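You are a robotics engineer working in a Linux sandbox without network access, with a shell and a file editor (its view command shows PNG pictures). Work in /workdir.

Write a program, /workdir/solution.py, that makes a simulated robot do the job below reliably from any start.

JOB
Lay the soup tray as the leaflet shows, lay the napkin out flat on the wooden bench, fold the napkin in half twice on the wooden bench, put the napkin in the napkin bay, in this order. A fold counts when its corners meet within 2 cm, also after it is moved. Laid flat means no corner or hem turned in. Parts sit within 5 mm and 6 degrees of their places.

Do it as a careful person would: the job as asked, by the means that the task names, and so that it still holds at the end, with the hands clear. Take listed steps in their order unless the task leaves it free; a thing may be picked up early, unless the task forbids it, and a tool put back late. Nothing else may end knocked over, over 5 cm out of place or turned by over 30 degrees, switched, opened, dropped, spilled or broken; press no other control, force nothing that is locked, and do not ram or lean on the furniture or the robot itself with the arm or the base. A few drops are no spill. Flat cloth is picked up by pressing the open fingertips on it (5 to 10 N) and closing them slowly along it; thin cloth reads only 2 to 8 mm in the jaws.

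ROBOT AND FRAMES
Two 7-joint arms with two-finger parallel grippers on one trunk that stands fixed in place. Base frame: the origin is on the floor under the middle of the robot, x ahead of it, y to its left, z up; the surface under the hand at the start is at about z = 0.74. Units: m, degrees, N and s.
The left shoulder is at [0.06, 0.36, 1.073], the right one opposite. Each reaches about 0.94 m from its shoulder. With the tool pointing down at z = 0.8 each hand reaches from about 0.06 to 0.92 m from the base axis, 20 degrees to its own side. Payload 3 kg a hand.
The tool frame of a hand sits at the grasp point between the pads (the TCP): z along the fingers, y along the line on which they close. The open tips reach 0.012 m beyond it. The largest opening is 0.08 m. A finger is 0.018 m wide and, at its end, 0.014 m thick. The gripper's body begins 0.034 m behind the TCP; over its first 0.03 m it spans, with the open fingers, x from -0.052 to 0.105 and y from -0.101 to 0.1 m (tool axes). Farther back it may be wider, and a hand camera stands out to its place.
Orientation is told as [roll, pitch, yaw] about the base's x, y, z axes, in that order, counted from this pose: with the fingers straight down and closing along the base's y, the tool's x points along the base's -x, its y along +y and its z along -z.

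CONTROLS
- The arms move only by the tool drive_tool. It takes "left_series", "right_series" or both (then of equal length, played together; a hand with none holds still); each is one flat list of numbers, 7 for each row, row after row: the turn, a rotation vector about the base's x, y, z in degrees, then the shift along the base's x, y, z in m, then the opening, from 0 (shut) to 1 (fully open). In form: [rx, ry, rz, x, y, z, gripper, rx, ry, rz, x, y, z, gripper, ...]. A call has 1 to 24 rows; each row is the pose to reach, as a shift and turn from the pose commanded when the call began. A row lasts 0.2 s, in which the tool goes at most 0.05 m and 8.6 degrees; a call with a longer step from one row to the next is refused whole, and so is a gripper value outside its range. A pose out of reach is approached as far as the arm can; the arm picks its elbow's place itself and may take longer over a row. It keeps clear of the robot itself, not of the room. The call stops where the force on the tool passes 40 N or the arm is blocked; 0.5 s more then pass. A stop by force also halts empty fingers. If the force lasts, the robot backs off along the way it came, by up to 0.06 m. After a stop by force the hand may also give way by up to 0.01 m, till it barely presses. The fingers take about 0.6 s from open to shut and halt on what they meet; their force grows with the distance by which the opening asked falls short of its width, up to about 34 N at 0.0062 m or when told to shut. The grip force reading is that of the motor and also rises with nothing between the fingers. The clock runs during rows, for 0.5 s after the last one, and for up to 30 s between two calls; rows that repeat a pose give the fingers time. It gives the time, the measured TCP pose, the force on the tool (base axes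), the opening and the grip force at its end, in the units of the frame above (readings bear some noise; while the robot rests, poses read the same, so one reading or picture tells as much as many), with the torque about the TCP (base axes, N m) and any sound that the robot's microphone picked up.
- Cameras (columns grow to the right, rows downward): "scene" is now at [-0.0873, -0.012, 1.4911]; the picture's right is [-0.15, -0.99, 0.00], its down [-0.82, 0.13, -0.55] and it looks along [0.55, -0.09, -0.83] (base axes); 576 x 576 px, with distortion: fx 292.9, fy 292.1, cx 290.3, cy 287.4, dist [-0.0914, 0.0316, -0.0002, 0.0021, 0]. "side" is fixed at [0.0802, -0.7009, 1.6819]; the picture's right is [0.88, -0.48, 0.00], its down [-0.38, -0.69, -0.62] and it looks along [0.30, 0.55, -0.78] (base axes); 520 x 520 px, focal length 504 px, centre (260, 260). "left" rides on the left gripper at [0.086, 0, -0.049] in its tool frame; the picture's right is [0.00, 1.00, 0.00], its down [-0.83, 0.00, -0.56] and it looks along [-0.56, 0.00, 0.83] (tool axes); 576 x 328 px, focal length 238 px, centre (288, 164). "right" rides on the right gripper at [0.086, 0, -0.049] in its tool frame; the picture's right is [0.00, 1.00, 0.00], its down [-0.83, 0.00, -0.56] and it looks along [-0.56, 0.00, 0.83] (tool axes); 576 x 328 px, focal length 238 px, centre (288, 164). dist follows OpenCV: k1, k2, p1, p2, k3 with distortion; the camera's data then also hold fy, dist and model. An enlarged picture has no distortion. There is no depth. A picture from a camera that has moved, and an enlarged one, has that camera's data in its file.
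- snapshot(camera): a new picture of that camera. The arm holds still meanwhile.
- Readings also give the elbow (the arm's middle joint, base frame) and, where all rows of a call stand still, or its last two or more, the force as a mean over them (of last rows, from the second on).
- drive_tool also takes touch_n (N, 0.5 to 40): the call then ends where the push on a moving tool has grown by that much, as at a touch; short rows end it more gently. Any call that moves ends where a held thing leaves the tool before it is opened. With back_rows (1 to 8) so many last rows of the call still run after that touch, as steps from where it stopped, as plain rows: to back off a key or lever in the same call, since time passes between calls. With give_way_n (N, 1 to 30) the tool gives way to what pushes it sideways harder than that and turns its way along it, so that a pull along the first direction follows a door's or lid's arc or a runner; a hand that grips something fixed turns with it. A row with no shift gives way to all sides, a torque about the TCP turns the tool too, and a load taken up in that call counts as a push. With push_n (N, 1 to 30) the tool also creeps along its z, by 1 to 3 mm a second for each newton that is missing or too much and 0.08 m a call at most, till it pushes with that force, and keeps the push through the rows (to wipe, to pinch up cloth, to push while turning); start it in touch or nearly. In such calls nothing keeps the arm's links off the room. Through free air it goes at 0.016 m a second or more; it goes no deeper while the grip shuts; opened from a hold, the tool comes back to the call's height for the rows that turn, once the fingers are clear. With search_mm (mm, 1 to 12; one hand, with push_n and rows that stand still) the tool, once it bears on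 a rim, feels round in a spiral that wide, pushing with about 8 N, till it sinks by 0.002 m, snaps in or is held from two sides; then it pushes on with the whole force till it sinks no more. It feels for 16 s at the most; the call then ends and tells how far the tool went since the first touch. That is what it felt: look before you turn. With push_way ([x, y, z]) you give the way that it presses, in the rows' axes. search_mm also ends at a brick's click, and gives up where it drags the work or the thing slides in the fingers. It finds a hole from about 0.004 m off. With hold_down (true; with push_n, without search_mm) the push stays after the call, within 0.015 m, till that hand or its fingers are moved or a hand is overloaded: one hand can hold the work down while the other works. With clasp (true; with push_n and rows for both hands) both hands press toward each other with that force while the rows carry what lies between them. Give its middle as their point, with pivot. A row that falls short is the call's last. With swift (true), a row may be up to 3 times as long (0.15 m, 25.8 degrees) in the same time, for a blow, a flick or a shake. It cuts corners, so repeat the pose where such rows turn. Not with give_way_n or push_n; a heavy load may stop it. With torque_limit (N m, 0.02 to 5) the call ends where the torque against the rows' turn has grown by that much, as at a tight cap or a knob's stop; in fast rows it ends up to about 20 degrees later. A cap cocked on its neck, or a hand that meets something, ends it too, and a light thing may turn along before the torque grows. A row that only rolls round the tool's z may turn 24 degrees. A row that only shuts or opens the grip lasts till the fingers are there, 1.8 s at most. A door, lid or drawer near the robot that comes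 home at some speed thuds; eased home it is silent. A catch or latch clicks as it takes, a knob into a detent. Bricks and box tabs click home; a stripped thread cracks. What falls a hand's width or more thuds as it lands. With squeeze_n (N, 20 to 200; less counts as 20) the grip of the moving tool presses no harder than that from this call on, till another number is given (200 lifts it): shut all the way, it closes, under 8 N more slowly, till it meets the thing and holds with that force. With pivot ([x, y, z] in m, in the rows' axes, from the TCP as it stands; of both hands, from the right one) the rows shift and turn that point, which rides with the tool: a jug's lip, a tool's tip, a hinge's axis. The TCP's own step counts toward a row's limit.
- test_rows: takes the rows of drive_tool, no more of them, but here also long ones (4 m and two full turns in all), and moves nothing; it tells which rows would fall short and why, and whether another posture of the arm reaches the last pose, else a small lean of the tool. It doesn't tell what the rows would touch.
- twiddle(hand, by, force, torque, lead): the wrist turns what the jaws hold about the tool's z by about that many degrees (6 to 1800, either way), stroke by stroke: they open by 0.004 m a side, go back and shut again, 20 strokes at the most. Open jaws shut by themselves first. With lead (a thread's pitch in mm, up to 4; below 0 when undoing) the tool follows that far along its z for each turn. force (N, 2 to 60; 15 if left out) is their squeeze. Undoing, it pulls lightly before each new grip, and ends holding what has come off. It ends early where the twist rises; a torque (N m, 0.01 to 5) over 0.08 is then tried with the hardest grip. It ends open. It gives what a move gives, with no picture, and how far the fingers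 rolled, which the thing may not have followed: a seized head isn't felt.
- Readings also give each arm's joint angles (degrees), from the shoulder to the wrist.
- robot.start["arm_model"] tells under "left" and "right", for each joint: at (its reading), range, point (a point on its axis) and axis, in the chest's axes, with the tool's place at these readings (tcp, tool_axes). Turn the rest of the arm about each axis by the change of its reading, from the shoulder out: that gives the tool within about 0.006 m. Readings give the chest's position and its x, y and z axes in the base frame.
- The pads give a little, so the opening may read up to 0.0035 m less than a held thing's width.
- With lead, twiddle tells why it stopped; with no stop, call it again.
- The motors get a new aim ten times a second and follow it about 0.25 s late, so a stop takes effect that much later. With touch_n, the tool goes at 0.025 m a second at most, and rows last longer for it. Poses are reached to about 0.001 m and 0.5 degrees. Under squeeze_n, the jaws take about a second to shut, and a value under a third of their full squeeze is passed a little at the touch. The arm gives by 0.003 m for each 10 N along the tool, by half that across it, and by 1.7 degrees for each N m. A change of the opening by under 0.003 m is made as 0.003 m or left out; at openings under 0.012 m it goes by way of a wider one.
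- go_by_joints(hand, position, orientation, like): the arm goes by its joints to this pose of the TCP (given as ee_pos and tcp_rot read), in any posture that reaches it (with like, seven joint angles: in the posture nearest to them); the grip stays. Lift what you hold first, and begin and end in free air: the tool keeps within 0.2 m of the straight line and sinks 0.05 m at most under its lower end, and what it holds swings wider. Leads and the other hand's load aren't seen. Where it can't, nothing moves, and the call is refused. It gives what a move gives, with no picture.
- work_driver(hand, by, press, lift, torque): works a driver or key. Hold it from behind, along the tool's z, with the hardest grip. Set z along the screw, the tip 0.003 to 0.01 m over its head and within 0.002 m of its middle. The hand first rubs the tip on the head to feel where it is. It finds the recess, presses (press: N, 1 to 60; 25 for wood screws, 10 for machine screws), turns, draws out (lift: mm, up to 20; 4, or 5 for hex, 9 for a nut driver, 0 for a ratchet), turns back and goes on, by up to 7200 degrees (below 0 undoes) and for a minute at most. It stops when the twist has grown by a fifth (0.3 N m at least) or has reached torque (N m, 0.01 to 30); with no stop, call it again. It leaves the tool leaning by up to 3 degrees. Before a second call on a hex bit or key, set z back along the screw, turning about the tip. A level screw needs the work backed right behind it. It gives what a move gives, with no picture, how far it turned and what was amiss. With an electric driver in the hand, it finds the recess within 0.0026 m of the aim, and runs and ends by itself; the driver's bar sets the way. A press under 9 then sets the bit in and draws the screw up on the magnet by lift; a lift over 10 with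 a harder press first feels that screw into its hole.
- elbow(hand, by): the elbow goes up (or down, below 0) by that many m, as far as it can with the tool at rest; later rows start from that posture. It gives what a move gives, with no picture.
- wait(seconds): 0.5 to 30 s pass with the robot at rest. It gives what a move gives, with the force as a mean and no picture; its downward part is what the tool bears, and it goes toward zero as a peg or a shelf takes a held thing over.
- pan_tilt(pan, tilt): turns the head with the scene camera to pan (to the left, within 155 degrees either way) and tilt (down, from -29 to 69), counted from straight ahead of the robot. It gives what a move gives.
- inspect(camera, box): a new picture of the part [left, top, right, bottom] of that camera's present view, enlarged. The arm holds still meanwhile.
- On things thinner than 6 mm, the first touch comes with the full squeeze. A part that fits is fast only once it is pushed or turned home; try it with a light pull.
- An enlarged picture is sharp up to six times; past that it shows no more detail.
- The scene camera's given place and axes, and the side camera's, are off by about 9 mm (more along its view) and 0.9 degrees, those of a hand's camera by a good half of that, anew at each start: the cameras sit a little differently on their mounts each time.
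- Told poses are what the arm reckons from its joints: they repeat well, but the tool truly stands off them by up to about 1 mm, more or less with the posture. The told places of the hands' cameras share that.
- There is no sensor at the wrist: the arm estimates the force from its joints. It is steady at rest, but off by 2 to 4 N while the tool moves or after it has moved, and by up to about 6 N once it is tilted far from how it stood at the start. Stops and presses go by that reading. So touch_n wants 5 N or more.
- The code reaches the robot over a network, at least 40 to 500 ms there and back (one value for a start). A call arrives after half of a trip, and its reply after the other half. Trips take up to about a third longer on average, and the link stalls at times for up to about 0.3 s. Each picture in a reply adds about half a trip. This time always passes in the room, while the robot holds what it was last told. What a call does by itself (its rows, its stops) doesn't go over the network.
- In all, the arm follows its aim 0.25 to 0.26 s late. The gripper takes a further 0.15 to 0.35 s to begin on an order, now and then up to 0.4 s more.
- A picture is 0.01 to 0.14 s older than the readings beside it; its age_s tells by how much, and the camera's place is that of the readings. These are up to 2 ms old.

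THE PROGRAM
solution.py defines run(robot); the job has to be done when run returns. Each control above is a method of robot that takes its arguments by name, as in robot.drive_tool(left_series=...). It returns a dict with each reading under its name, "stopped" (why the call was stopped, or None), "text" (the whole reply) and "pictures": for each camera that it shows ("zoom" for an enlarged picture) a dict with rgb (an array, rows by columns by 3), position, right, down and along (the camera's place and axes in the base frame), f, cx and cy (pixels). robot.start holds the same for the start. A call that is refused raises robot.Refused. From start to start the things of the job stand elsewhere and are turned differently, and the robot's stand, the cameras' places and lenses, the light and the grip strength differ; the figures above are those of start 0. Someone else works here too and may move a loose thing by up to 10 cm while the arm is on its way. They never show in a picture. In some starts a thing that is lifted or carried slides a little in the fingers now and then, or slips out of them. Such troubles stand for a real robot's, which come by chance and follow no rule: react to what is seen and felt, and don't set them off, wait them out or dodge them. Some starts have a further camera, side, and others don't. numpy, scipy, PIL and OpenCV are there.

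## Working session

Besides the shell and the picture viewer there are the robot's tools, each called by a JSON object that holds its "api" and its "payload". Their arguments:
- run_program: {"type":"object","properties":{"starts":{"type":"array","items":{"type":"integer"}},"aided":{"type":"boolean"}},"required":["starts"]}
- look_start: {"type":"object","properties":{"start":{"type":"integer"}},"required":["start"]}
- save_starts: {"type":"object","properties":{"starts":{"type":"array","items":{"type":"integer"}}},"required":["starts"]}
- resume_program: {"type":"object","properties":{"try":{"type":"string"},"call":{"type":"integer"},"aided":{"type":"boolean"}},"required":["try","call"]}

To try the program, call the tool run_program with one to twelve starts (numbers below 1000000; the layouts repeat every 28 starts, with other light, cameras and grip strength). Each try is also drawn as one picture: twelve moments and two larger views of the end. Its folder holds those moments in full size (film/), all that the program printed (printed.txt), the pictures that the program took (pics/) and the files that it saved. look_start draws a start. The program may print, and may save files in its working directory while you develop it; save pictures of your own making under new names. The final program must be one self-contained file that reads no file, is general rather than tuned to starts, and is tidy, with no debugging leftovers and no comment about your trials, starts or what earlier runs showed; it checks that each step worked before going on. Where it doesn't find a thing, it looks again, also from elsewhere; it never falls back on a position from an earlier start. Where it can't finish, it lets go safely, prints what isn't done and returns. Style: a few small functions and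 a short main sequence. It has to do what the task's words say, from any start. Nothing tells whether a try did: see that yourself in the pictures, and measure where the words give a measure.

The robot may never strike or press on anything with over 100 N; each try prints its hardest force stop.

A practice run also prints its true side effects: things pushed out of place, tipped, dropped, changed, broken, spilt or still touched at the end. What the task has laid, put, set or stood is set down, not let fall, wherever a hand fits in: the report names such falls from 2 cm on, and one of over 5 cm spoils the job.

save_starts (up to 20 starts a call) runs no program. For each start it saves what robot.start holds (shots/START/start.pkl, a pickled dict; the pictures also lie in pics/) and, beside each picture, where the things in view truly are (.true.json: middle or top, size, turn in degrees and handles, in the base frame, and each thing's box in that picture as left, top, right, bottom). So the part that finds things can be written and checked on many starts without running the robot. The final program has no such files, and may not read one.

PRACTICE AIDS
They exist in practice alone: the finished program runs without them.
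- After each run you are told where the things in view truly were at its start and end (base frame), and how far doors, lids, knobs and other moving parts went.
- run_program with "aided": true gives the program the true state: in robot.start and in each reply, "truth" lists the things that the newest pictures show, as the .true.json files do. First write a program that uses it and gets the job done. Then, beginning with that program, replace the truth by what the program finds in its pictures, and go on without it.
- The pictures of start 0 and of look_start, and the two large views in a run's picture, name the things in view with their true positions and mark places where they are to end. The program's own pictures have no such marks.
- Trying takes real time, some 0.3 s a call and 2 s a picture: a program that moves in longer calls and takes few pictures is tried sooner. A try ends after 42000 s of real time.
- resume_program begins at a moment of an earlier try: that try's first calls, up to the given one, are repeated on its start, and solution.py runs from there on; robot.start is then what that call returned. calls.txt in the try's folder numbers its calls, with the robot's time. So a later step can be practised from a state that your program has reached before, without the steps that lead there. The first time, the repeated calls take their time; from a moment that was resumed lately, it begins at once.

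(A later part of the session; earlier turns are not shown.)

```bash
cd /workdir && ls && wc -l part/*
```

```text
__pycache__
build.py
dev
mk.sh
part
part_068
part_072
part_073
part_081
pics
runs
shots
solution.py
src
start0
tools
view
view001.pkl
    69 part/10_basics.py
    98 part/20_views.py
   164 part/25_arms.py
   126 part/30_tray.py
    93 part/40_ware.py
   160 part/45_find.py
   235 part/50_bench.py
   228 part/60_laying.py
   101 part/70_napkin.py
   248 part/80_holding.py
   177 part/82_spreading.py
   199 part/85_folding.py
    39 part/90_main.py
  1937 total
```

```bash
cd /workdir && cat part/10_basics.py part/20_views.py part/25_arms.py
```

```text
"""Lay the soup tray, then spread the napkin, fold it twice and put it in the napkin bay."""
import contextlib
import copy
import itertools

import cv2
import numpy as np
from scipy.ndimage import gaussian_filter1d, map_coordinates, maximum_filter1d, uniform_filter1d
from scipy.optimize import least_squares
from scipy.spatial.transform import Rotation as Rot

BENCH = 0.74
UP = np.array([0.0, 0.0, 1.0])
DOWN = np.diag([-1.0, 1.0, -1.0])
HANDS = ("left", "right")


class Unfinished(Exception):
    """A step that could not be done."""


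def require(condition, trouble):
    if not condition:
        raise Unfinished(trouble)


# ---------------------------------------------------------------- geometry

def unit(v):
    return v / (np.linalg.norm(v, axis=-1, keepdims=True) + 1e-12)


def at(xy, z):
    return np.array([xy[0], xy[1], z])


def heading(v):
    return np.degrees(np.arctan2(v[1], v[0]))


def towards(degrees):
    return np.array([np.cos(np.radians(degrees)), np.sin(np.radians(degrees))])


def turn(axis, degrees):
    return Rot.from_rotvec(unit(np.asarray(axis, float)) * degrees, degrees=True).as_matrix()


def angle(a, b):
    return np.degrees(np.arccos(np.clip(unit(a) @ unit(b), -1, 1)))


def swing(a, b):
    """The smallest rotation that takes direction a to direction b."""
    axis = np.cross(a, b)
    return turn(axis if np.linalg.norm(axis) > 1e-9 else np.cross(a, [0.6, 0.8, 0.01]), angle(a, b))


def tool(yaw, pitch=0.0):
    """Fingers down, the camera towards yaw + 180; pitch raises the camera's side."""
    return turn(UP, yaw) @ turn([0, 1, 0], pitch) @ DOWN


def distance(a, b):
    return np.linalg.norm(np.subtract(a[:2], b[:2]))


def ramp(values, low, high):
    return np.clip((values - low) / (high - low), 0, 1)


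# ---------------------------------------------------------------- pictures

class View:
    """A picture and its camera; mount is the camera's offset (turn, shift) in its own axes.

    tint holds log(red / green) and log(green / blue) less those of the bench's wood, light the log brightness.
    """

    def __init__(self, picture, mount=np.zeros(6), wood=(0.22, 0.35)):
        self.picture = picture
        self.rgb = picture["rgb"].astype(np.float32)
        self.smooth = cv2.GaussianBlur(self.rgb, (0, 0), 0.7)
        self.told = Rot.from_matrix([picture[k] for k in ("right", "down", "along")]).as_matrix()
        self.free = np.ones(self.rgb.shape[:2], np.uint8)
        logs = np.log(cv2.GaussianBlur(self.rgb, (0, 0), 1.0) + 6)
        self.tint = logs[..., :2] - logs[..., 1:] - wood
        self.light = logs.mean(2) - np.percentile(logs.mean(2), 70)
        self.remount(mount)

    def remount(self, mount):
        self.eye = self.picture["position"] + mount[3:] @ self.told
        self.axes = Rot.from_rotvec(-mount[:3]).as_matrix() @ self.told

    def project(self, points):
        q = (points - self.eye) @ self.axes.T
        return q[..., :2] / np.maximum(q[..., 2:], 1e-3) * self.picture["f"] + [self.picture["cx"], self.picture["cy"]]

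    def sample(self, image, pixels):
        """The image's values at these pixels, zero outside the picture."""
        flat = (pixels - 0.5).astype(np.float32).reshape(-1, pixels.shape[-2] if pixels.ndim > 2 else 1, 2)
        return cv2.remap(image, flat, None, cv2.INTER_LINEAR).reshape(pixels.shape[:-1] + image.shape[2:])

    def sees(self, points):
        return self.sample(self.free, self.project(points)) > 0

    def cover(self, points, grow=0):
        """The pixels within the points' hull, grown by so many pixels."""
        mask = np.zeros_like(self.free)
        points = points[(points - self.eye) @ self.axes[2] > 0.015]
        if len(points):
            hull = cv2.convexHull(np.int32(np.clip(self.project(points), -4000, 4000)))
            cv2.fillConvexPoly(mask, hull, 1)
            if grow:
                cv2.polylines(mask, [hull], True, 1, 2 * grow)
        return mask

    def without(self, pieces):
        """The same view with these pieces masked out."""
        view = copy.copy(self)
        for piece in pieces:
            view.free = view.free & ~self.cover(piece.skin(), 2)
        return view

    def scale(self, points):
        """Pixels for each metre at these points."""
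        return self.picture["f"] / np.maximum((points - self.eye) @ self.axes[2], 0.02)


class Edges:
    """Where a model's edges show in a view, sought along their normals within reach (m)."""

    def __init__(self, view, points, tangents, outward, reach, contrast):
        pixels = view.project(points)
        along = unit(view.project(points + 1e-4 * tangents) - pixels)
        normal = along[:, ::-1] * [1, -1]
        normal *= np.sign(((view.project(points + 1e-4 * outward) - pixels) * normal).sum(1) + 1e-12)[:, None]
        span = max(1.5, reach * np.median(view.scale(points)))
        steps = np.linspace(-span, span, 2 * int(min(3 * span, 24)) + 1)
        line = pixels[:, None] + steps[:, None] * normal[:, None]
        gap = max(0.8, span / 12) * normal[:, None]
        step = contrast(view.sample(view.smooth, line - gap), view.sample(view.smooth, line + gap))
        best = np.clip((step * (1 - 0.4 * (steps / span) ** 2)).argmax(1), 1, len(steps) - 2)
        before, peak, after = (step[np.arange(len(best)), best + k] for k in (-1, 0, 1))
        summit = np.clip((after - before) / (2 * np.maximum(2 * peak - before - after, 1e-6)), -1, 1)
        self.view, self.normal = view, normal
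        self.found = pixels + (steps[best] + summit * (steps[1] - steps[0]))[:, None] * normal
        self.shown = view.sample(view.free, line[:, [0, -1]]).all(1)
        self.weight = np.clip(peak, 0, 1) * self.shown

    def misses(self, points):
        """How far, in pixels, the points lie from the edges that were found."""
        return ((self.view.project(points) - self.found) * self.normal).sum(1)


def darker_inside(inner, outer):
    return (outer - inner).sum(-1) / 45


def much_darker_inside(inner, outer):
    return np.log((outer.sum(-1) + 25) / (inner.sum(-1) + 25)) / 0.3


def any_change(inner, outer):
    change = np.log((outer + 50) / (inner + 50))
    light = change.mean(-1, keepdims=True)
    return np.sqrt((light[..., 0] / 0.1) ** 2 + (((change - light) / 0.04) ** 2).sum(-1))


# ---------------------------------------------------------------- the arms

SHOULDER = {"left": np.array([0.06, 0.36, 1.073]), "right": np.array([0.06, -0.36, 1.073])}
LENS, SIGHT = np.array([0.086, 0.0, -0.049]), unit(np.array([-0.56, 0.0, 0.83]))
FULLY_OPEN = 0.08


def box(low, high, pitch=0.012):
    return np.array(list(itertools.product(*(np.linspace(a, b, int((b - a) / pitch) + 2) for a, b in zip(low, high)))))


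BODY = np.vstack([box((-0.021, -0.102, -0.036), (0.021, 0.102, -0.035)), box((-0.02, -0.1, -0.105), (0.02, 0.1, -0.06), 0.04),
                  box((-0.053, -0.017, -0.08), (-0.03, 0.017, -0.035), 0.02), box((0.07, -0.016, -0.07), (0.104, 0.016, -0.042), 0.02),
                  box((-0.045, -0.045, -0.15), (0.045, 0.045, -0.11), 0.05), box((-0.08, -0.08, -0.24), (0.08, 0.08, -0.17), 0.08)])
FINGER = np.vstack([box((-0.009, 0, -0.008), (0.009, 0.014, 0.012), 0.007), box((-0.01, 0.008, -0.035), (0.01, 0.026, -0.024), 0.01)])


def fingers(opening):
    return [(FINGER + [0, opening / 2, 0]) * [1, side, 1] for side in (-1, 1)]


def hand_points(opening):
    return np.vstack([BODY, *fingers(opening)])


def yaw_and_lean(hand, position, rotation):
    """The tool's yaw, taken within the range of the arm's last joint, that range's middle, and the tool's lean."""
    lean = swing(-UP, rotation[:, 2])
    middle = heading(position - 0.2 * rotation[:, 2] - SHOULDER[hand]) + (45 if hand == "right" else -45)
    yaw = middle + (heading(-(lean.T @ rotation)[:, 0]) - middle + 180) % 360 - 180
    return yaw, middle, Rot.from_matrix(lean).as_rotvec()


def stretch(hand, position, rotation):
    """How near the elbow is to fully bent or fully straight: 0 is easy, from 1 on the pose is out of reach."""
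    wrist = position - 0.207 * rotation[:, 2] - SHOULDER[hand]
    along = wrist @ rotation[:, 2]
    span = np.hypot(along, np.linalg.norm(wrist - along * rotation[:, 2]) - 0.088)
    return max(0, (0.29 - span) / 0.06, (span - 0.64) / 0.065)


def strain(hand, position, rotation):
    """The same for the elbow and the last joint together."""
    yaw, middle, _ = yaw_and_lean(hand, position, rotation)
    return max(stretch(hand, position, rotation), (abs(yaw - middle) - 100) / 45)


def eased(hand, position, rotation):
    """The pose, leant towards or away from the shoulder as far as it takes to bring it well within reach."""
    across = np.cross(UP, position - SHOULDER[hand])
    for lean in sorted(range(-40, 41, 2), key=abs):
        if stretch(hand, position, turn(across, lean) @ rotation) < 0.75:
            return position, turn(across, lean) @ rotation
    return position, rotation


def between(hand, start, end, shares):
    """Poses on the way from start to end, turning the way round that the last joint allows."""
    (yaw0, _, lean0), (yaw1, _, lean1) = yaw_and_lean(hand, *start[:2]), yaw_and_lean(hand, *end[:2])
    return [(start[0] + s * (end[0] - start[0]),
             Rot.from_rotvec(lean0 + s * (lean1 - lean0)).as_matrix() @ tool(yaw0 + s * (yaw1 - yaw0))) for s in shares]


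def viewpoint(target, span, yaw, slant):
    """The tool's pose from which its camera looks at target, slant degrees off straight down."""
    rotation = tool(yaw, 34 - slant)
    return target - rotation @ (span * SIGHT + LENS), rotation


def as_rows(origin, way):
    """The numbers for drive_tool that lead from the origin's pose through these (position, rotation, opening)."""
    return [float(value) for position, rotation, opening in way for value in (
        *Rot.from_matrix(rotation @ origin[1].T).as_rotvec(degrees=True), *(position - origin[0]), np.clip(opening / FULLY_OPEN, 0, 1))]


class Arms:
    """The robot, its latest readings and what has been learnt of its hand cameras."""

    def __init__(self, robot):
        self.robot, self.state, self.misses = robot, dict(robot.start), 0
        self.opening = {hand: FULLY_OPEN for hand in HANDS}
        self.mount = {hand: np.zeros(6) for hand in HANDS}
        self.wood = {hand: np.array([0.22, 0.35]) for hand in HANDS}

    def pose(self, hand):
        rotation = Rot.from_euler("xyz", self.state[hand + "_tcp_rot"], degrees=True).as_matrix() @ DOWN
        return np.array(self.state[hand + "_ee_pos"]), rotation

    def width(self, hand):
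        return self.state[hand + "_gripper_width"]

    def path(self, goals, step, rows):
        """Rows of (position, rotation, opening) for each hand; None in a goal keeps what was before."""
        now = {hand: (*self.pose(hand), self.opening[hand]) for hand in goals[0]}
        path = {hand: [] for hand in now}
        for goal in goals:
            ends = {hand: tuple(a if b is None else b for a, b in itertools.zip_longest(now[hand], goal[hand])) for hand in now}
            count = rows
            for hand in now:
                sweep = [Rot.from_matrix(r) for _, r in between(hand, now[hand], ends[hand], np.linspace(0, 1, 7))]
                degrees = 6 * max(np.degrees((a.inv() * b).magnitude()) for a, b in zip(sweep, sweep[1:]))
                count = max(count, int(degrees / 8) + 1, int(np.linalg.norm(ends[hand][0] - now[hand][0]) / step) + 1)
            shares = np.arange(1, count + 1) / count
            for hand in now:
                openings = now[hand][2] + shares * (ends[hand][2] - now[hand][2])
                path[hand] += [(*p, o) for p, o in zip(between(hand, now[hand], ends[hand], shares), openings)]
            now = ends
        return path

    def go(self, *goals, step=0.045, rows=1, hold=0, **options):
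        """Drive through the goals, each {hand: (position, rotation, opening)}. Returns why it stopped, or None."""
        path = {hand: way + way[-1:] * hold for hand, way in self.path(goals, step, rows).items()}
        origin = {hand: self.pose(hand) for hand in path}
        for first in range(0, len(next(iter(path.values()))), 24):
            series = {}
            for hand, way in path.items():
                part = way[first:first + 24]
                series[hand + "_series"] = as_rows(origin[hand], part)
                origin[hand], self.opening[hand] = part[-1][:2], part[-1][2]
            self.state.update(self.robot.drive_tool(**series, **options))
            note_move(self, path, origin, options)  # DEV
            if self.state["stopped"]:
                return self.state["stopped"]
            if "push_n" not in options and not all(self.is_at(hand, *origin[hand]) for hand in path):
                return "fell short"
        return None

    def shut(self, hands):
        """Shut the fingers till they grip with their full force."""
        for _ in range(4):
            if not self.go({hand: (None, None, 0.0) for hand in hands}, hold=2) and all(
                    self.state[hand + "_grip_force"] > 15 for hand in hands):
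                return

    def is_at(self, hand, position, rotation):
        here, turned = self.pose(hand)
        return np.linalg.norm(here - position) < 0.008 and Rot.from_matrix(turned @ rotation.T).magnitude() < 0.06

    def repose(self, hand, position, rotation):
        """Go by the joints, through free air, into the arm's natural posture for this pose."""
        yaw, middle, _ = yaw_and_lean(hand, position, rotation)
        side = 1 if hand == "right" else -1
        like = [side * (middle - side * 45), 10, 0, 125, 0, 45, side * (middle - yaw) - 45]
        try:
            self.state.update(self.robot.go_by_joints(
                hand=hand, position=position.tolist(), like=[float(joint) for joint in like],
                orientation=Rot.from_matrix(rotation @ DOWN).as_euler("xyz", degrees=True).tolist()))
            note("repose", hand, position, self.state[hand + "_joint angles"])  # DEV
        except self.robot.Refused:
            note("repose refused", hand, position)  # DEV
            return False
        return self.is_at(hand, position, rotation)

    def look(self, hand, part=None):
        """A picture by this hand's camera, or an enlarged part of one, with its own fingers masked out."""
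        reply = self.robot.snapshot(camera=hand) if part is None else self.robot.inspect(camera=hand, box=part)
        view = View(reply["pictures"][hand if part is None else "zoom"], self.mount[hand], self.wood[hand])
        position, rotation = self.pose(hand)
        for finger in fingers(self.width(hand)):
            view.free &= ~view.cover(finger @ rotation.T + position, 7)
        note_view(self, hand, reply, view)  # DEV
        return view
```

```bash
cd /workdir && cat part/30_tray.py part/40_ware.py part/45_find.py
```

```text
# ---------------------------------------------------------------- the tray

FLOOR = BENCH + 0.006
RING_HEIGHT = 0.0043
RINGS = {"dish 1": (-0.120, 0.100, 0.0213), "dish 2": (-0.045, 0.100, 0.0213), "dish 3": (0.030, 0.100, 0.0213),
         "shaker": (0.118, 0.110, 0.0183), "coaster": (0.105, 0.028, 0.0303), "stand": (0.100, -0.082, 0.0465)}
WALLS = [(-0.165, -0.15, -0.1587, 0.15, 0.016), (0.1587, -0.15, 0.165, 0.15, 0.016),
         (-0.165, -0.15, 0.165, -0.1437, 0.016), (-0.165, 0.1437, 0.165, 0.15, 0.016),
         (0.034, -0.15, 0.040, 0.055, 0.013), (-0.165, 0.049, 0.040, 0.055, 0.013)]
BAY = np.array([-0.0625, -0.0475])


def tray_edges():
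    """Rows of x, y, the normal out of the dark wood, and its height, in the tray's frame."""
    rows = []
    for (x, y, radius), a in itertools.product(RINGS.values(), range(0, 360, 12)):
        n = towards(a)
        rows += [[*([x, y] + radius * n), *-n, RING_HEIGHT], [*([x, y] + (radius + 0.0042) * n), *n, RING_HEIGHT]]
    for (x0, y0, x1, y1, height), s in itertools.product(WALLS, np.linspace(0.08, 0.92, 24)):
        x, y = x0 + s * (x1 - x0), y0 + s * (y1 - y0)
        rows += [[x0, y, -1, 0, height], [x1, y, 1, 0, height]] if x1 - x0 < y1 - y0 else \
                [[x, y0, 0, -1, height], [x, y1, 0, 1, height]]
    return np.array(rows)


TRAY_EDGES = tray_edges()


def on_tray(tray, xy):
    """A place in the tray's frame, in the base frame; tray is (x, y, yaw)."""
    return np.asarray(xy)[..., :2] @ turn(UP, tray[2])[:2, :2].T + tray[:2]


def in_tray(tray, xy):
    return (np.asarray(xy)[..., :2] - tray[:2]) @ turn(UP, tray[2])[:2, :2]


def tray_outline(tray, view, model):
    """Walls that face the camera end at the floor, the others at their top."""
    xy = on_tray(tray, model)
    outward = np.c_[on_tray([0, 0, tray[2]], model[:, 2:4]), np.zeros(len(xy))]
    hidden = ((view.eye[:2] - xy) * outward[:, :2]).sum(1) < 0
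    return np.c_[xy, FLOOR + model[:, 4] * hidden], np.cross(UP, outward), outward


def fit_tray(tray, views, mount=None, reaches=(0.008, 0.004, 0.002), model=TRAY_EDGES, slack=(0.02, 0.02, 5)):
    """Refine the tray's pose, and the camera's mount if given. Returns both and the share of edges that fit."""
    guess = np.r_[tray, [] if mount is None else mount]
    slack = np.r_[slack, [0.01] * (len(guess) - 3)]

    def misses(x):
        if mount is not None:
            for view in views:
                view.remount(x[3:])
        return [e.misses(tray_outline(x, e.view, model)[0]) for e in edges]

    def residuals(x):
        return np.concatenate([m * e.weight for m, e in zip(misses(x), edges)] + [(x - guess) / slack])

    x = guess
    for reach in reaches:
        edges = [Edges(v, *tray_outline(x, v, model), reach, darker_inside) for v in views]
        x = least_squares(residuals, x, loss="soft_l1", f_scale=0.4, x_scale=slack, max_nfev=8).x
        fits = np.concatenate([((abs(m) < 1.5) * e.weight)[e.shown] for m, e in zip(misses(x), edges)])
    return x[:3], x[3:], fits.sum() / max(len(fits), 40)


def ground(view, image, z, corner, size, pitch):
    """The image as seen from straight above on the plane z; rows run along x, columns along y."""
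    x, y = np.meshgrid(*(corner[k] + pitch * np.arange(size[k]) for k in (0, 1)), indexing="ij")
    return view.sample(image, view.project(np.dstack([x, y, np.full_like(x, z)])))


def search_tray(view):
    """The pose at which thin dark lines match the tray's rings and walls best."""
    pitch, corner = 0.003, np.array([0.0, -0.8])
    grey = np.log(ground(view, view.smooth.mean(2), FLOOR + 0.005, corner, (360, 520), pitch) + 10)
    lines = np.minimum(cv2.morphologyEx(grey, cv2.MORPH_BLACKHAT, np.ones((7, 7))), 0.5)
    lines = cv2.GaussianBlur(lines, (0, 0), 1.0)
    best = (-np.inf,)
    for yaw in range(0, 360, 3):
        stencil = np.zeros((161, 161), np.float32)
        cells = np.round(on_tray([0, 0, yaw], TRAY_EDGES) / pitch).astype(int) + 80
        np.add.at(stencil, tuple(cells.T), 1)
        _, score, _, (j, i) = cv2.minMaxLoc(cv2.filter2D(lines, -1, stencil - cv2.GaussianBlur(stencil, (0, 0), 5),
                                                         borderType=cv2.BORDER_CONSTANT))
        best = max(best, (score, *(corner + pitch * np.array([i, j])), yaw))
    return np.array(best[1:])


def wood_tint(view, tray):
    """By how much the bench round the tray differs from the tint that the view takes for wood."""
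    around = box((-0.3, -0.3, 0), (0.3, 0.3, 0), 0.01)
    around = around[np.abs(around[:, :2]).max(1) > 0.18]
    points = np.c_[on_tray(tray, around), np.full(len(around), BENCH)]
    pixels = view.project(points[view.sees(points)])
    return np.median(view.sample(view.tint, pixels)[view.sample(view.light, pixels) > -0.6], axis=0)


def leaflet_points(poses, across, up):
    """Points of the leaflet's sloping face, across from its middle and up from its foot, for rows of x, y, yaw."""
    ahead = towards(poses[:, 2]).T[:, None]
    xy = poses[:, None, :2] + 0.484 * up[:, None] * ahead + across[:, None] * ahead[..., ::-1] * [-1, 1]
    return np.dstack([xy, np.broadcast_to(BENCH + 0.875 * up, xy.shape[:2])])


def search_leaflet(views):
    """The middle of the leaflet's foot and the way it leans, where its foot and sides lie on edges best."""
    s = np.linspace(0.04, 0.96, 12)
    best = np.array([0.7, -0.05, 0.0])
    for spans, pitch, gap in (((0.2, 0.4, 24), (0.008, 0.008, 3), 0.007), ((0.01, 0.01, 4), (0.002, 0.002, 1), 0.003)):
        rims = [(np.r_[0.42 * s - 0.21, np.repeat([-0.21 - d, 0.21 + d], 12)], np.r_[np.full(12, -d), 0.2 * s, 0.2 * s])
                for d in (-gap, gap)]
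        poses = best + np.array(list(itertools.product(*(np.arange(-a, a + b / 2, b) for a, b in zip(spans, pitch)))))
        scores = np.zeros((len(poses), 3))
        for view in views:
            colours = np.dstack([3 * view.tint.sum(2), view.light, view.free]).astype(np.float32)
            for chunk in np.array_split(np.arange(len(poses)), len(poses) // 8000 + 1):
                inner, outer = (view.sample(colours, view.project(leaflet_points(poses[chunk], *rim))) for rim in rims)
                step = np.clip(outer - inner, -0.3, 0.3) * inner[..., 2:] * outer[..., 2:]
                step *= ramp(inner[..., :1], 0.3, -0.1)
                scores[chunk] += np.linalg.norm(step[..., :2].reshape(-1, 3, 12, 2).mean(2), axis=2)
        best = poses[np.sqrt(scores).sum(1).argmax()]
    return best


# ---------------------------------------------------------------- the tableware

class Shape:
    """A turned piece, given by its cross-section (radius, height in mm), from the foot round to the inside."""

    def __init__(self, section, inner_edges=False, mouth=0):
        corners = np.array(section) / 1000
        self.radius, self.height = corners.max(0)
        self.inner_edges, self.mouth = inner_edges, mouth / 1000
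        self.section = np.vstack([np.linspace(a, b, int(np.linalg.norm(b - a) / 0.006) + 1, endpoint=False)
                                  for a, b in zip(corners, corners[1:])] + [corners[-1:]])
        self.ring = np.c_[towards(np.arange(0, 360, 7.5)).T, np.zeros(48)]
        radii, heights = self.section.T[:, :, None, None]
        self.skin = radii * self.ring + (heights - self.height / 2) * UP
        self.round = np.broadcast_to(np.cross(UP, self.ring), self.skin.shape)
        self.slope = unit(np.diff(self.skin, axis=0))
        self.normal = np.cross(self.round[1:], self.slope)
        self.sharp = (self.normal[1:] * self.normal[:-1]).sum(-1) < 0.3
        self.solid = cv2.fillPoly(np.zeros((300, 240), np.uint8), [np.int32(corners * 4000 + [0, 4])], 1)
        self.solid = cv2.erode(self.solid, np.ones((3, 3)))

    def holds(self, points):
        rows = np.clip((points[..., 2] + self.height / 2) * 4000 + 4.5, 0, 299).astype(int)
        return self.solid[rows, np.minimum(np.hypot(points[..., 0], points[..., 1]) * 4000 + 0.5, 239).astype(int)] > 0

    def outline(self, eye):
        """Points, tangents and outward directions of the edges seen from eye, all in the piece's frame."""
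        front = ((eye - self.skin[:-1]) * self.normal).sum(-1) > 0
        rims = (front[1:] != front[:-1]) | (self.sharp & front[1:] & self.inner_edges)
        flanks = front != np.roll(front, 1, axis=1)
        points = np.vstack([self.skin[1:-1][rims], (self.skin[1:] + self.skin[:-1])[flanks] / 2])
        tangents = np.vstack([self.round[1:-1][rims], self.slope[flanks]])
        outward = np.vstack([(self.normal[1:] + self.normal[:-1])[rims], self.normal[flanks]])
        sight = np.arange(0.003, 2.2 * self.radius, 0.002)[:, None] * unit(eye - points)[:, None]
        seen = ~self.holds(points[:, None] + sight).any(1)
        if not self.inner_edges:
            seen &= ((outward * points)[:, :2].sum(1) > 0) & ~self.holds(points[:, None] - sight).any(1)
        return points[seen], tangents[seen], outward[seen]

    def opening(self):
        """The same for the edge of a vessel's dark mouth."""
        return self.mouth * self.ring + (self.height / 2 - 0.001) * UP, self.round[0], self.ring


SHAPES = {
    "coaster": Shape([(0, 0), (28.2, 0), (28.7, 15), (24.5, 15), (24, 10), (0, 10)], inner_edges=True),
    "stand": Shape([(0, 0), (44.2, 0), (45.5, 24), (38.6, 24), (37.2, 4), (0, 4)], inner_edges=True),
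    "bowl": Shape([(0, 0), (28.5, 0), (31, 8), (33.5, 15), (42.5, 30), (47.6, 41), (50.3, 52), (51, 59), (49.5, 62),
                   (48, 60), (47, 48), (39, 31), (27, 10), (0, 6)], mouth=48),
    "lid": Shape([(0, 0), (42, 0), (42, 6), (51.4, 6), (51.8, 9), (30, 18), (9, 23), (9, 30), (13, 30), (13, 40),
                  (11, 42), (0, 42)]),
    "dish": Shape([(0, 0), (16.2, 0), (20, 9), (23.3, 20), (24.4, 29), (24.2, 33), (23.2, 34), (22, 32), (20.5, 18),
                   (14, 5), (0, 5)], mouth=22.2),
    "shaker": Shape([(0, 0), (15.5, 0), (16.7, 1.5), (16.8, 38), (13, 48), (12.6, 56), (10.5, 58), (0, 58)]),
    "tumbler": Shape([(0, 0), (20.5, 0), (23.5, 9), (25.7, 25), (26.2, 50), (25.6, 68), (25, 72), (23.5, 71),
                      (23, 25), (18, 6), (0, 6)], mouth=24.2),
}


class Piece:
    """A piece of tableware: the middle of its axis, and the axis from its foot to its top."""

    def __init__(self, kind, middle, axis=UP):
        self.kind, self.shape, self.middle, self.axis = kind, SHAPES[kind], np.array(middle), unit(np.array(axis))
        self.axes = swing(UP, self.axis)

    def place(self, points):
        return points @ self.axes.T + self.middle

    def level(self, height):
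        """The point of the axis that far above the foot."""
        return self.middle + (height - self.shape.height / 2) * self.axis

    def skin(self):
        return self.place(self.shape.skin[:, ::2].reshape(-1, 3))

    def tilt(self):
        return angle(self.axis, UP)

    def lowest(self):
        return self.skin()[:, 2].min()

    def moved(self, position, rotation):
        """The piece as given in a frame with this pose, in the frame outside it."""
        return Piece(self.kind, rotation @ self.middle + position, rotation @ self.axis)

    def within(self, position, rotation):
        return Piece(self.kind, (self.middle - position) @ rotation, self.axis @ rotation)

    def nudged(self, x):
        return Piece(self.kind, self.middle + x[:3], self.axes @ [x[3], x[4], 1])


# How far a fit may move a piece in x, y, z and tilt, and how far from its outline edges are sought, round by round.
SLIDING, LOOSE = (0.004, 0.004, 1e-4, 1e-3, 1e-3), (0.01, 0.01, 0.005, 0.2, 0.2)
REACHES = (0.008, 0.005, 0.003, 0.002)


def colour_of(kind, view):
    """How much each pixel has the colour of this kind of piece, from 0 to 1."""
    red, yellow, light = view.tint[..., 0], view.tint[..., 1], view.light
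    pale = ramp(red + yellow, -0.15, -0.35)
    if kind == "tumbler":
        share = ramp(red, 0.2, 0.35)
    elif kind == "coaster":
        share = ramp(red - 0.3 * yellow, 0.03, 0.09) * ramp(red, 0.35, 0.25) * ramp(light, -1.2, -0.8)
    elif kind == "stand":
        share = ramp(yellow - 0.5 * red, 0.06, 0.15) * ramp(yellow, 0.52, 0.42) * ramp(light, -1.3, -0.9)
    elif kind == "shaker":
        share = pale * ramp(light, -0.5, -0.1)
    else:
        dark = np.maximum(ramp(light, -0.7, -1.2) * ramp(red - 0.4 * yellow, 0.22, 0.1), pale * ramp(light, -0.1, -0.5))
        share = np.maximum(ramp(light, -1.8, -2.4), dark * (0.75 if kind == "dish" else 1))
    return share.astype(np.float32)


def piece_edges(piece, view, reach):
    """Pairs of points in the piece's frame and the edges found for them. Glossy flanks count for less."""
    shape, eye = piece.shape, (view.eye - piece.middle) @ piece.axes
    lines = [(shape.outline(eye), darker_inside if piece.kind in ("bowl", "lid", "dish") else any_change)]
    if shape.mouth and unit(eye - shape.height / 2 * UP)[2] > 0.25:
        lines.append((shape.opening(), much_darker_inside))
    pairs = []
    for (points, tangents, outward), contrast in lines:
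        edges = Edges(view, piece.place(points), tangents @ piece.axes.T, outward @ piece.axes.T, reach, contrast)
        edges.trust = np.where((points[:, 2] < shape.height / 2 - 0.009) & (shape.mouth > 0), 0.5, 1.0)
        pairs.append((points, edges))
    return pairs


def robust_step(misses, weights, x, slack, tolerance):
    """The x that makes the weighted misses small, far ones counting for little, and stays within about slack of zero."""
    first = misses(x)
    slopes = np.array([(misses(x + step) - first) / 1e-4 for step in 1e-4 * np.eye(len(x))]).T
    hold, change = 1 / np.square(slack), np.zeros(len(x))
    for _ in range(6):
        w = weights / (1 + ((first + slopes @ change) / tolerance) ** 2)
        change = -np.linalg.solve(slopes.T @ (w[:, None] * slopes) + np.diag(hold), slopes.T @ (w * first) + hold * x)
    return x + change


def fit_piece(guess, views, slack, reaches=REACHES):
    """Move the piece onto its edges in the views; slack is how far each of place and tilt may give.

    The result's match is the share of its outline that lies on an edge.
    """
    def misses(x):
        moved = guess.nudged(x)
        return np.concatenate([e.misses(moved.place(points)) / e.view.scale(guess.middle) for points, e in found])

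    views = [view for view in views if view.sample(np.ones_like(view.free), view.project(guess.skin())).mean() > 0.3]
    x, match = np.zeros(5), 0.0
    for reach in reaches if views else ():
        found = [pair for view in views for pair in piece_edges(guess.nudged(x), view, reach)]
        weight, trust, shown = (np.concatenate([getattr(e, name) for _, e in found]) for name in ("weight", "trust", "shown"))
        x = robust_step(misses, (weight * trust) ** 2 * len(views) / max(len(weight), 30) / 1.5e-4 ** 2, x, slack, reach / 2.5)
        match = (ramp(abs(misses(x)), 0.0016, 0.0006) * weight).sum() / max(shown.sum(), 30)
    piece = guess.nudged(x)
    piece.match = match
    return piece


def coloured_share(piece, views):
    """The share of the piece's pixels that have its colour, less that of the pixels round it."""
    shares = []
    for view in views:
        inside = view.cover(piece.skin()) & view.free
        around = view.cover(piece.skin(), 4) & ~view.cover(piece.skin(), 1) & view.free
        if inside.sum() > 30 and around.any():
            colour = colour_of(piece.kind, view)
            shares.append(colour[inside > 0].mean() - 0.5 * (piece.kind != "stand") * colour[around > 0].mean())
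    return np.mean(shares) if shares else 0.0


def likely_spots(kind, views, middle, size, count):
    """The places on the bench where a round patch of this kind's colour shows in all views."""
    shape, pitch = SHAPES[kind], 0.003
    radius = {"shaker": 0.012, "stand": 0.0385}.get(kind, shape.radius)
    height = {"lid": 0.018, "shaker": 0.05}.get(kind, 0.8 * shape.height + 0.007)
    rings = np.hypot(*np.mgrid[-22:23, -22:23]) * pitch
    disc, rim = rings < radius, (rings > radius) & (rings < radius + 0.008)
    corner, cells = np.asarray(middle[:2]) - size / 2, (int(size / pitch),) * 2
    spots = []
    for z in (height, 0.02) if kind in ("shaker", "tumbler") else (height,):
        total, seen = 0, 0
        for view in views:
            colour = colour_of(kind, view) * (ramp(view.light, 0.3, -0.5) if kind == "stand" else 1)
            free = ground(view, view.free.astype(np.float32), BENCH + z, corner, cells, pitch)
            total, seen = total + free * ground(view, colour, BENCH + z, corner, cells, pitch), seen + free
        response = cv2.filter2D(total / np.maximum(seen, min(len(views), 1.5)), -1, disc / disc.sum() - 0.9 * rim / rim.sum())
        peaks = np.argwhere((response == cv2.dilate(response, np.ones((13, 13)))) & (response > 0.08))
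        spots += [(response[i, j], *(corner + pitch * np.array([i, j]))) for i, j in peaks]
    return [np.array(spot[1:]) for spot in sorted(spots, reverse=True)[:count]]


def mouth_darkness(piece, views):
    """How much darker a vessel's mouth is than the rest of it, in log brightness."""
    contrasts = []
    for view in views:
        mouth = view.cover(piece.place(piece.shape.opening()[0])) & view.free
        wall = view.cover(piece.skin(), 1) & view.free & ~mouth
        if mouth.sum() > 10 and wall.sum() > 10:
            contrasts.append((view.light[wall > 0].mean() - view.light[mouth > 0].mean()) * ((view.eye - piece.middle) @ piece.axis > 0))
    return np.mean(contrasts) if contrasts else 0.0


def merit(piece, views):
    return piece.match + (0.3 * mouth_darkness(piece, views) if piece.kind == "dish" else 0) - (piece.lowest() < BENCH - 0.005)


def best_fit(kind, xy, levels, views):
    """The piece near this place: upright if that fits about as well as leaning or, the small ones, on its side."""
    def best_of(guesses, *options):
        return max((fit_piece(guess, views, *options) for guess in guesses), key=lambda piece: merit(piece, views))

    shape = SHAPES[kind]
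    shifts = [(0, 0)] + [0.008 * towards(a) for a in range(0, 360, 90)] * shape.inner_edges
    upright = best_of([Piece(kind, at(xy[:2] + shift, z + shape.height / 2)) for z in levels for shift in shifts], (0.01, 0.01, *SLIDING[2:]))
    rises = {"dish": (0.45, 2.0), "shaker": (0.0,), "tumbler": (0.0,)}.get(kind, ())
    first = best_of([upright] + [Piece(kind, at(xy, levels[0] + 0.9 * shape.radius), at(towards(a), rise)) for a in range(0, 360, 45) for rise in rises],
                    LOOSE, (0.005, 0.004, 0.003) if kind == "dish" else REACHES)
    shakes = [[0, 0, 0, *0.3 * towards(a)] for a in range(0, 360, 90)] + [[*d * first.axis, 0, 0] for d in (-0.008, 0, 0.008)]
    guesses = [first.nudged(np.array(x)) for x in shakes] + [Piece(kind, first.middle, -first.axis)] * int(first.tilt() > 45)
    piece = best_of(guesses, LOOSE, REACHES[1:] if kind == "dish" else REACHES)
    if piece.tilt() < 30:
        upright = best_of([upright] + [Piece(kind, at(piece.middle, z + shape.height / 2)) for z in levels], SLIDING, REACHES[1:])
        note("   upright", kind, upright.match / (piece.match + 1e-9), piece.tilt(), piece.match, merit(upright, views) - merit(piece, views), piece.middle - upright.middle)  # DEV
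        if upright.match > 0.85 * piece.match or (piece.tilt() < 4 and np.linalg.norm(piece.middle - upright.middle) < 0.005):
            piece = upright
    piece.colour = coloured_share(piece, views)
    return piece


def convincing(piece):
    match, colour = {"dish": (0.5, 0.6), "lid": (0.6, 0.6), "shaker": (0.5, 0.12)}.get(piece.kind, (0.38, 0.5))
    return piece.match > match and piece.colour > colour and piece.lowest() > BENCH - 0.007


def search_pieces(kind, count, views, bench, middle, size):
    """Up to count further pieces of this kind in a square of the bench."""
    def free(xy):
        clear = (distance(xy, p.middle) > 0.7 * (p.shape.radius + SHAPES[kind].radius) for p in bench.pieces + found)
        return bench.room(xy) and all(clear)

    views, found = [view.without(bench.pieces) for view in views], []
    spots = [xy for xy in likely_spots(kind, views, middle, size, 20) if free(xy)][:count + 2]
    for piece in sorted((best_fit(kind, xy, bench.levels(xy), views) for xy in spots), key=lambda p: -p.match - 0.5 * p.colour):
        note_piece("candidate", piece)  # DEV
        if len(found) < count and convincing(piece) and piece.lowest() < BENCH + 0.025 and free(piece.middle):
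            found.append(piece)
    return found
```

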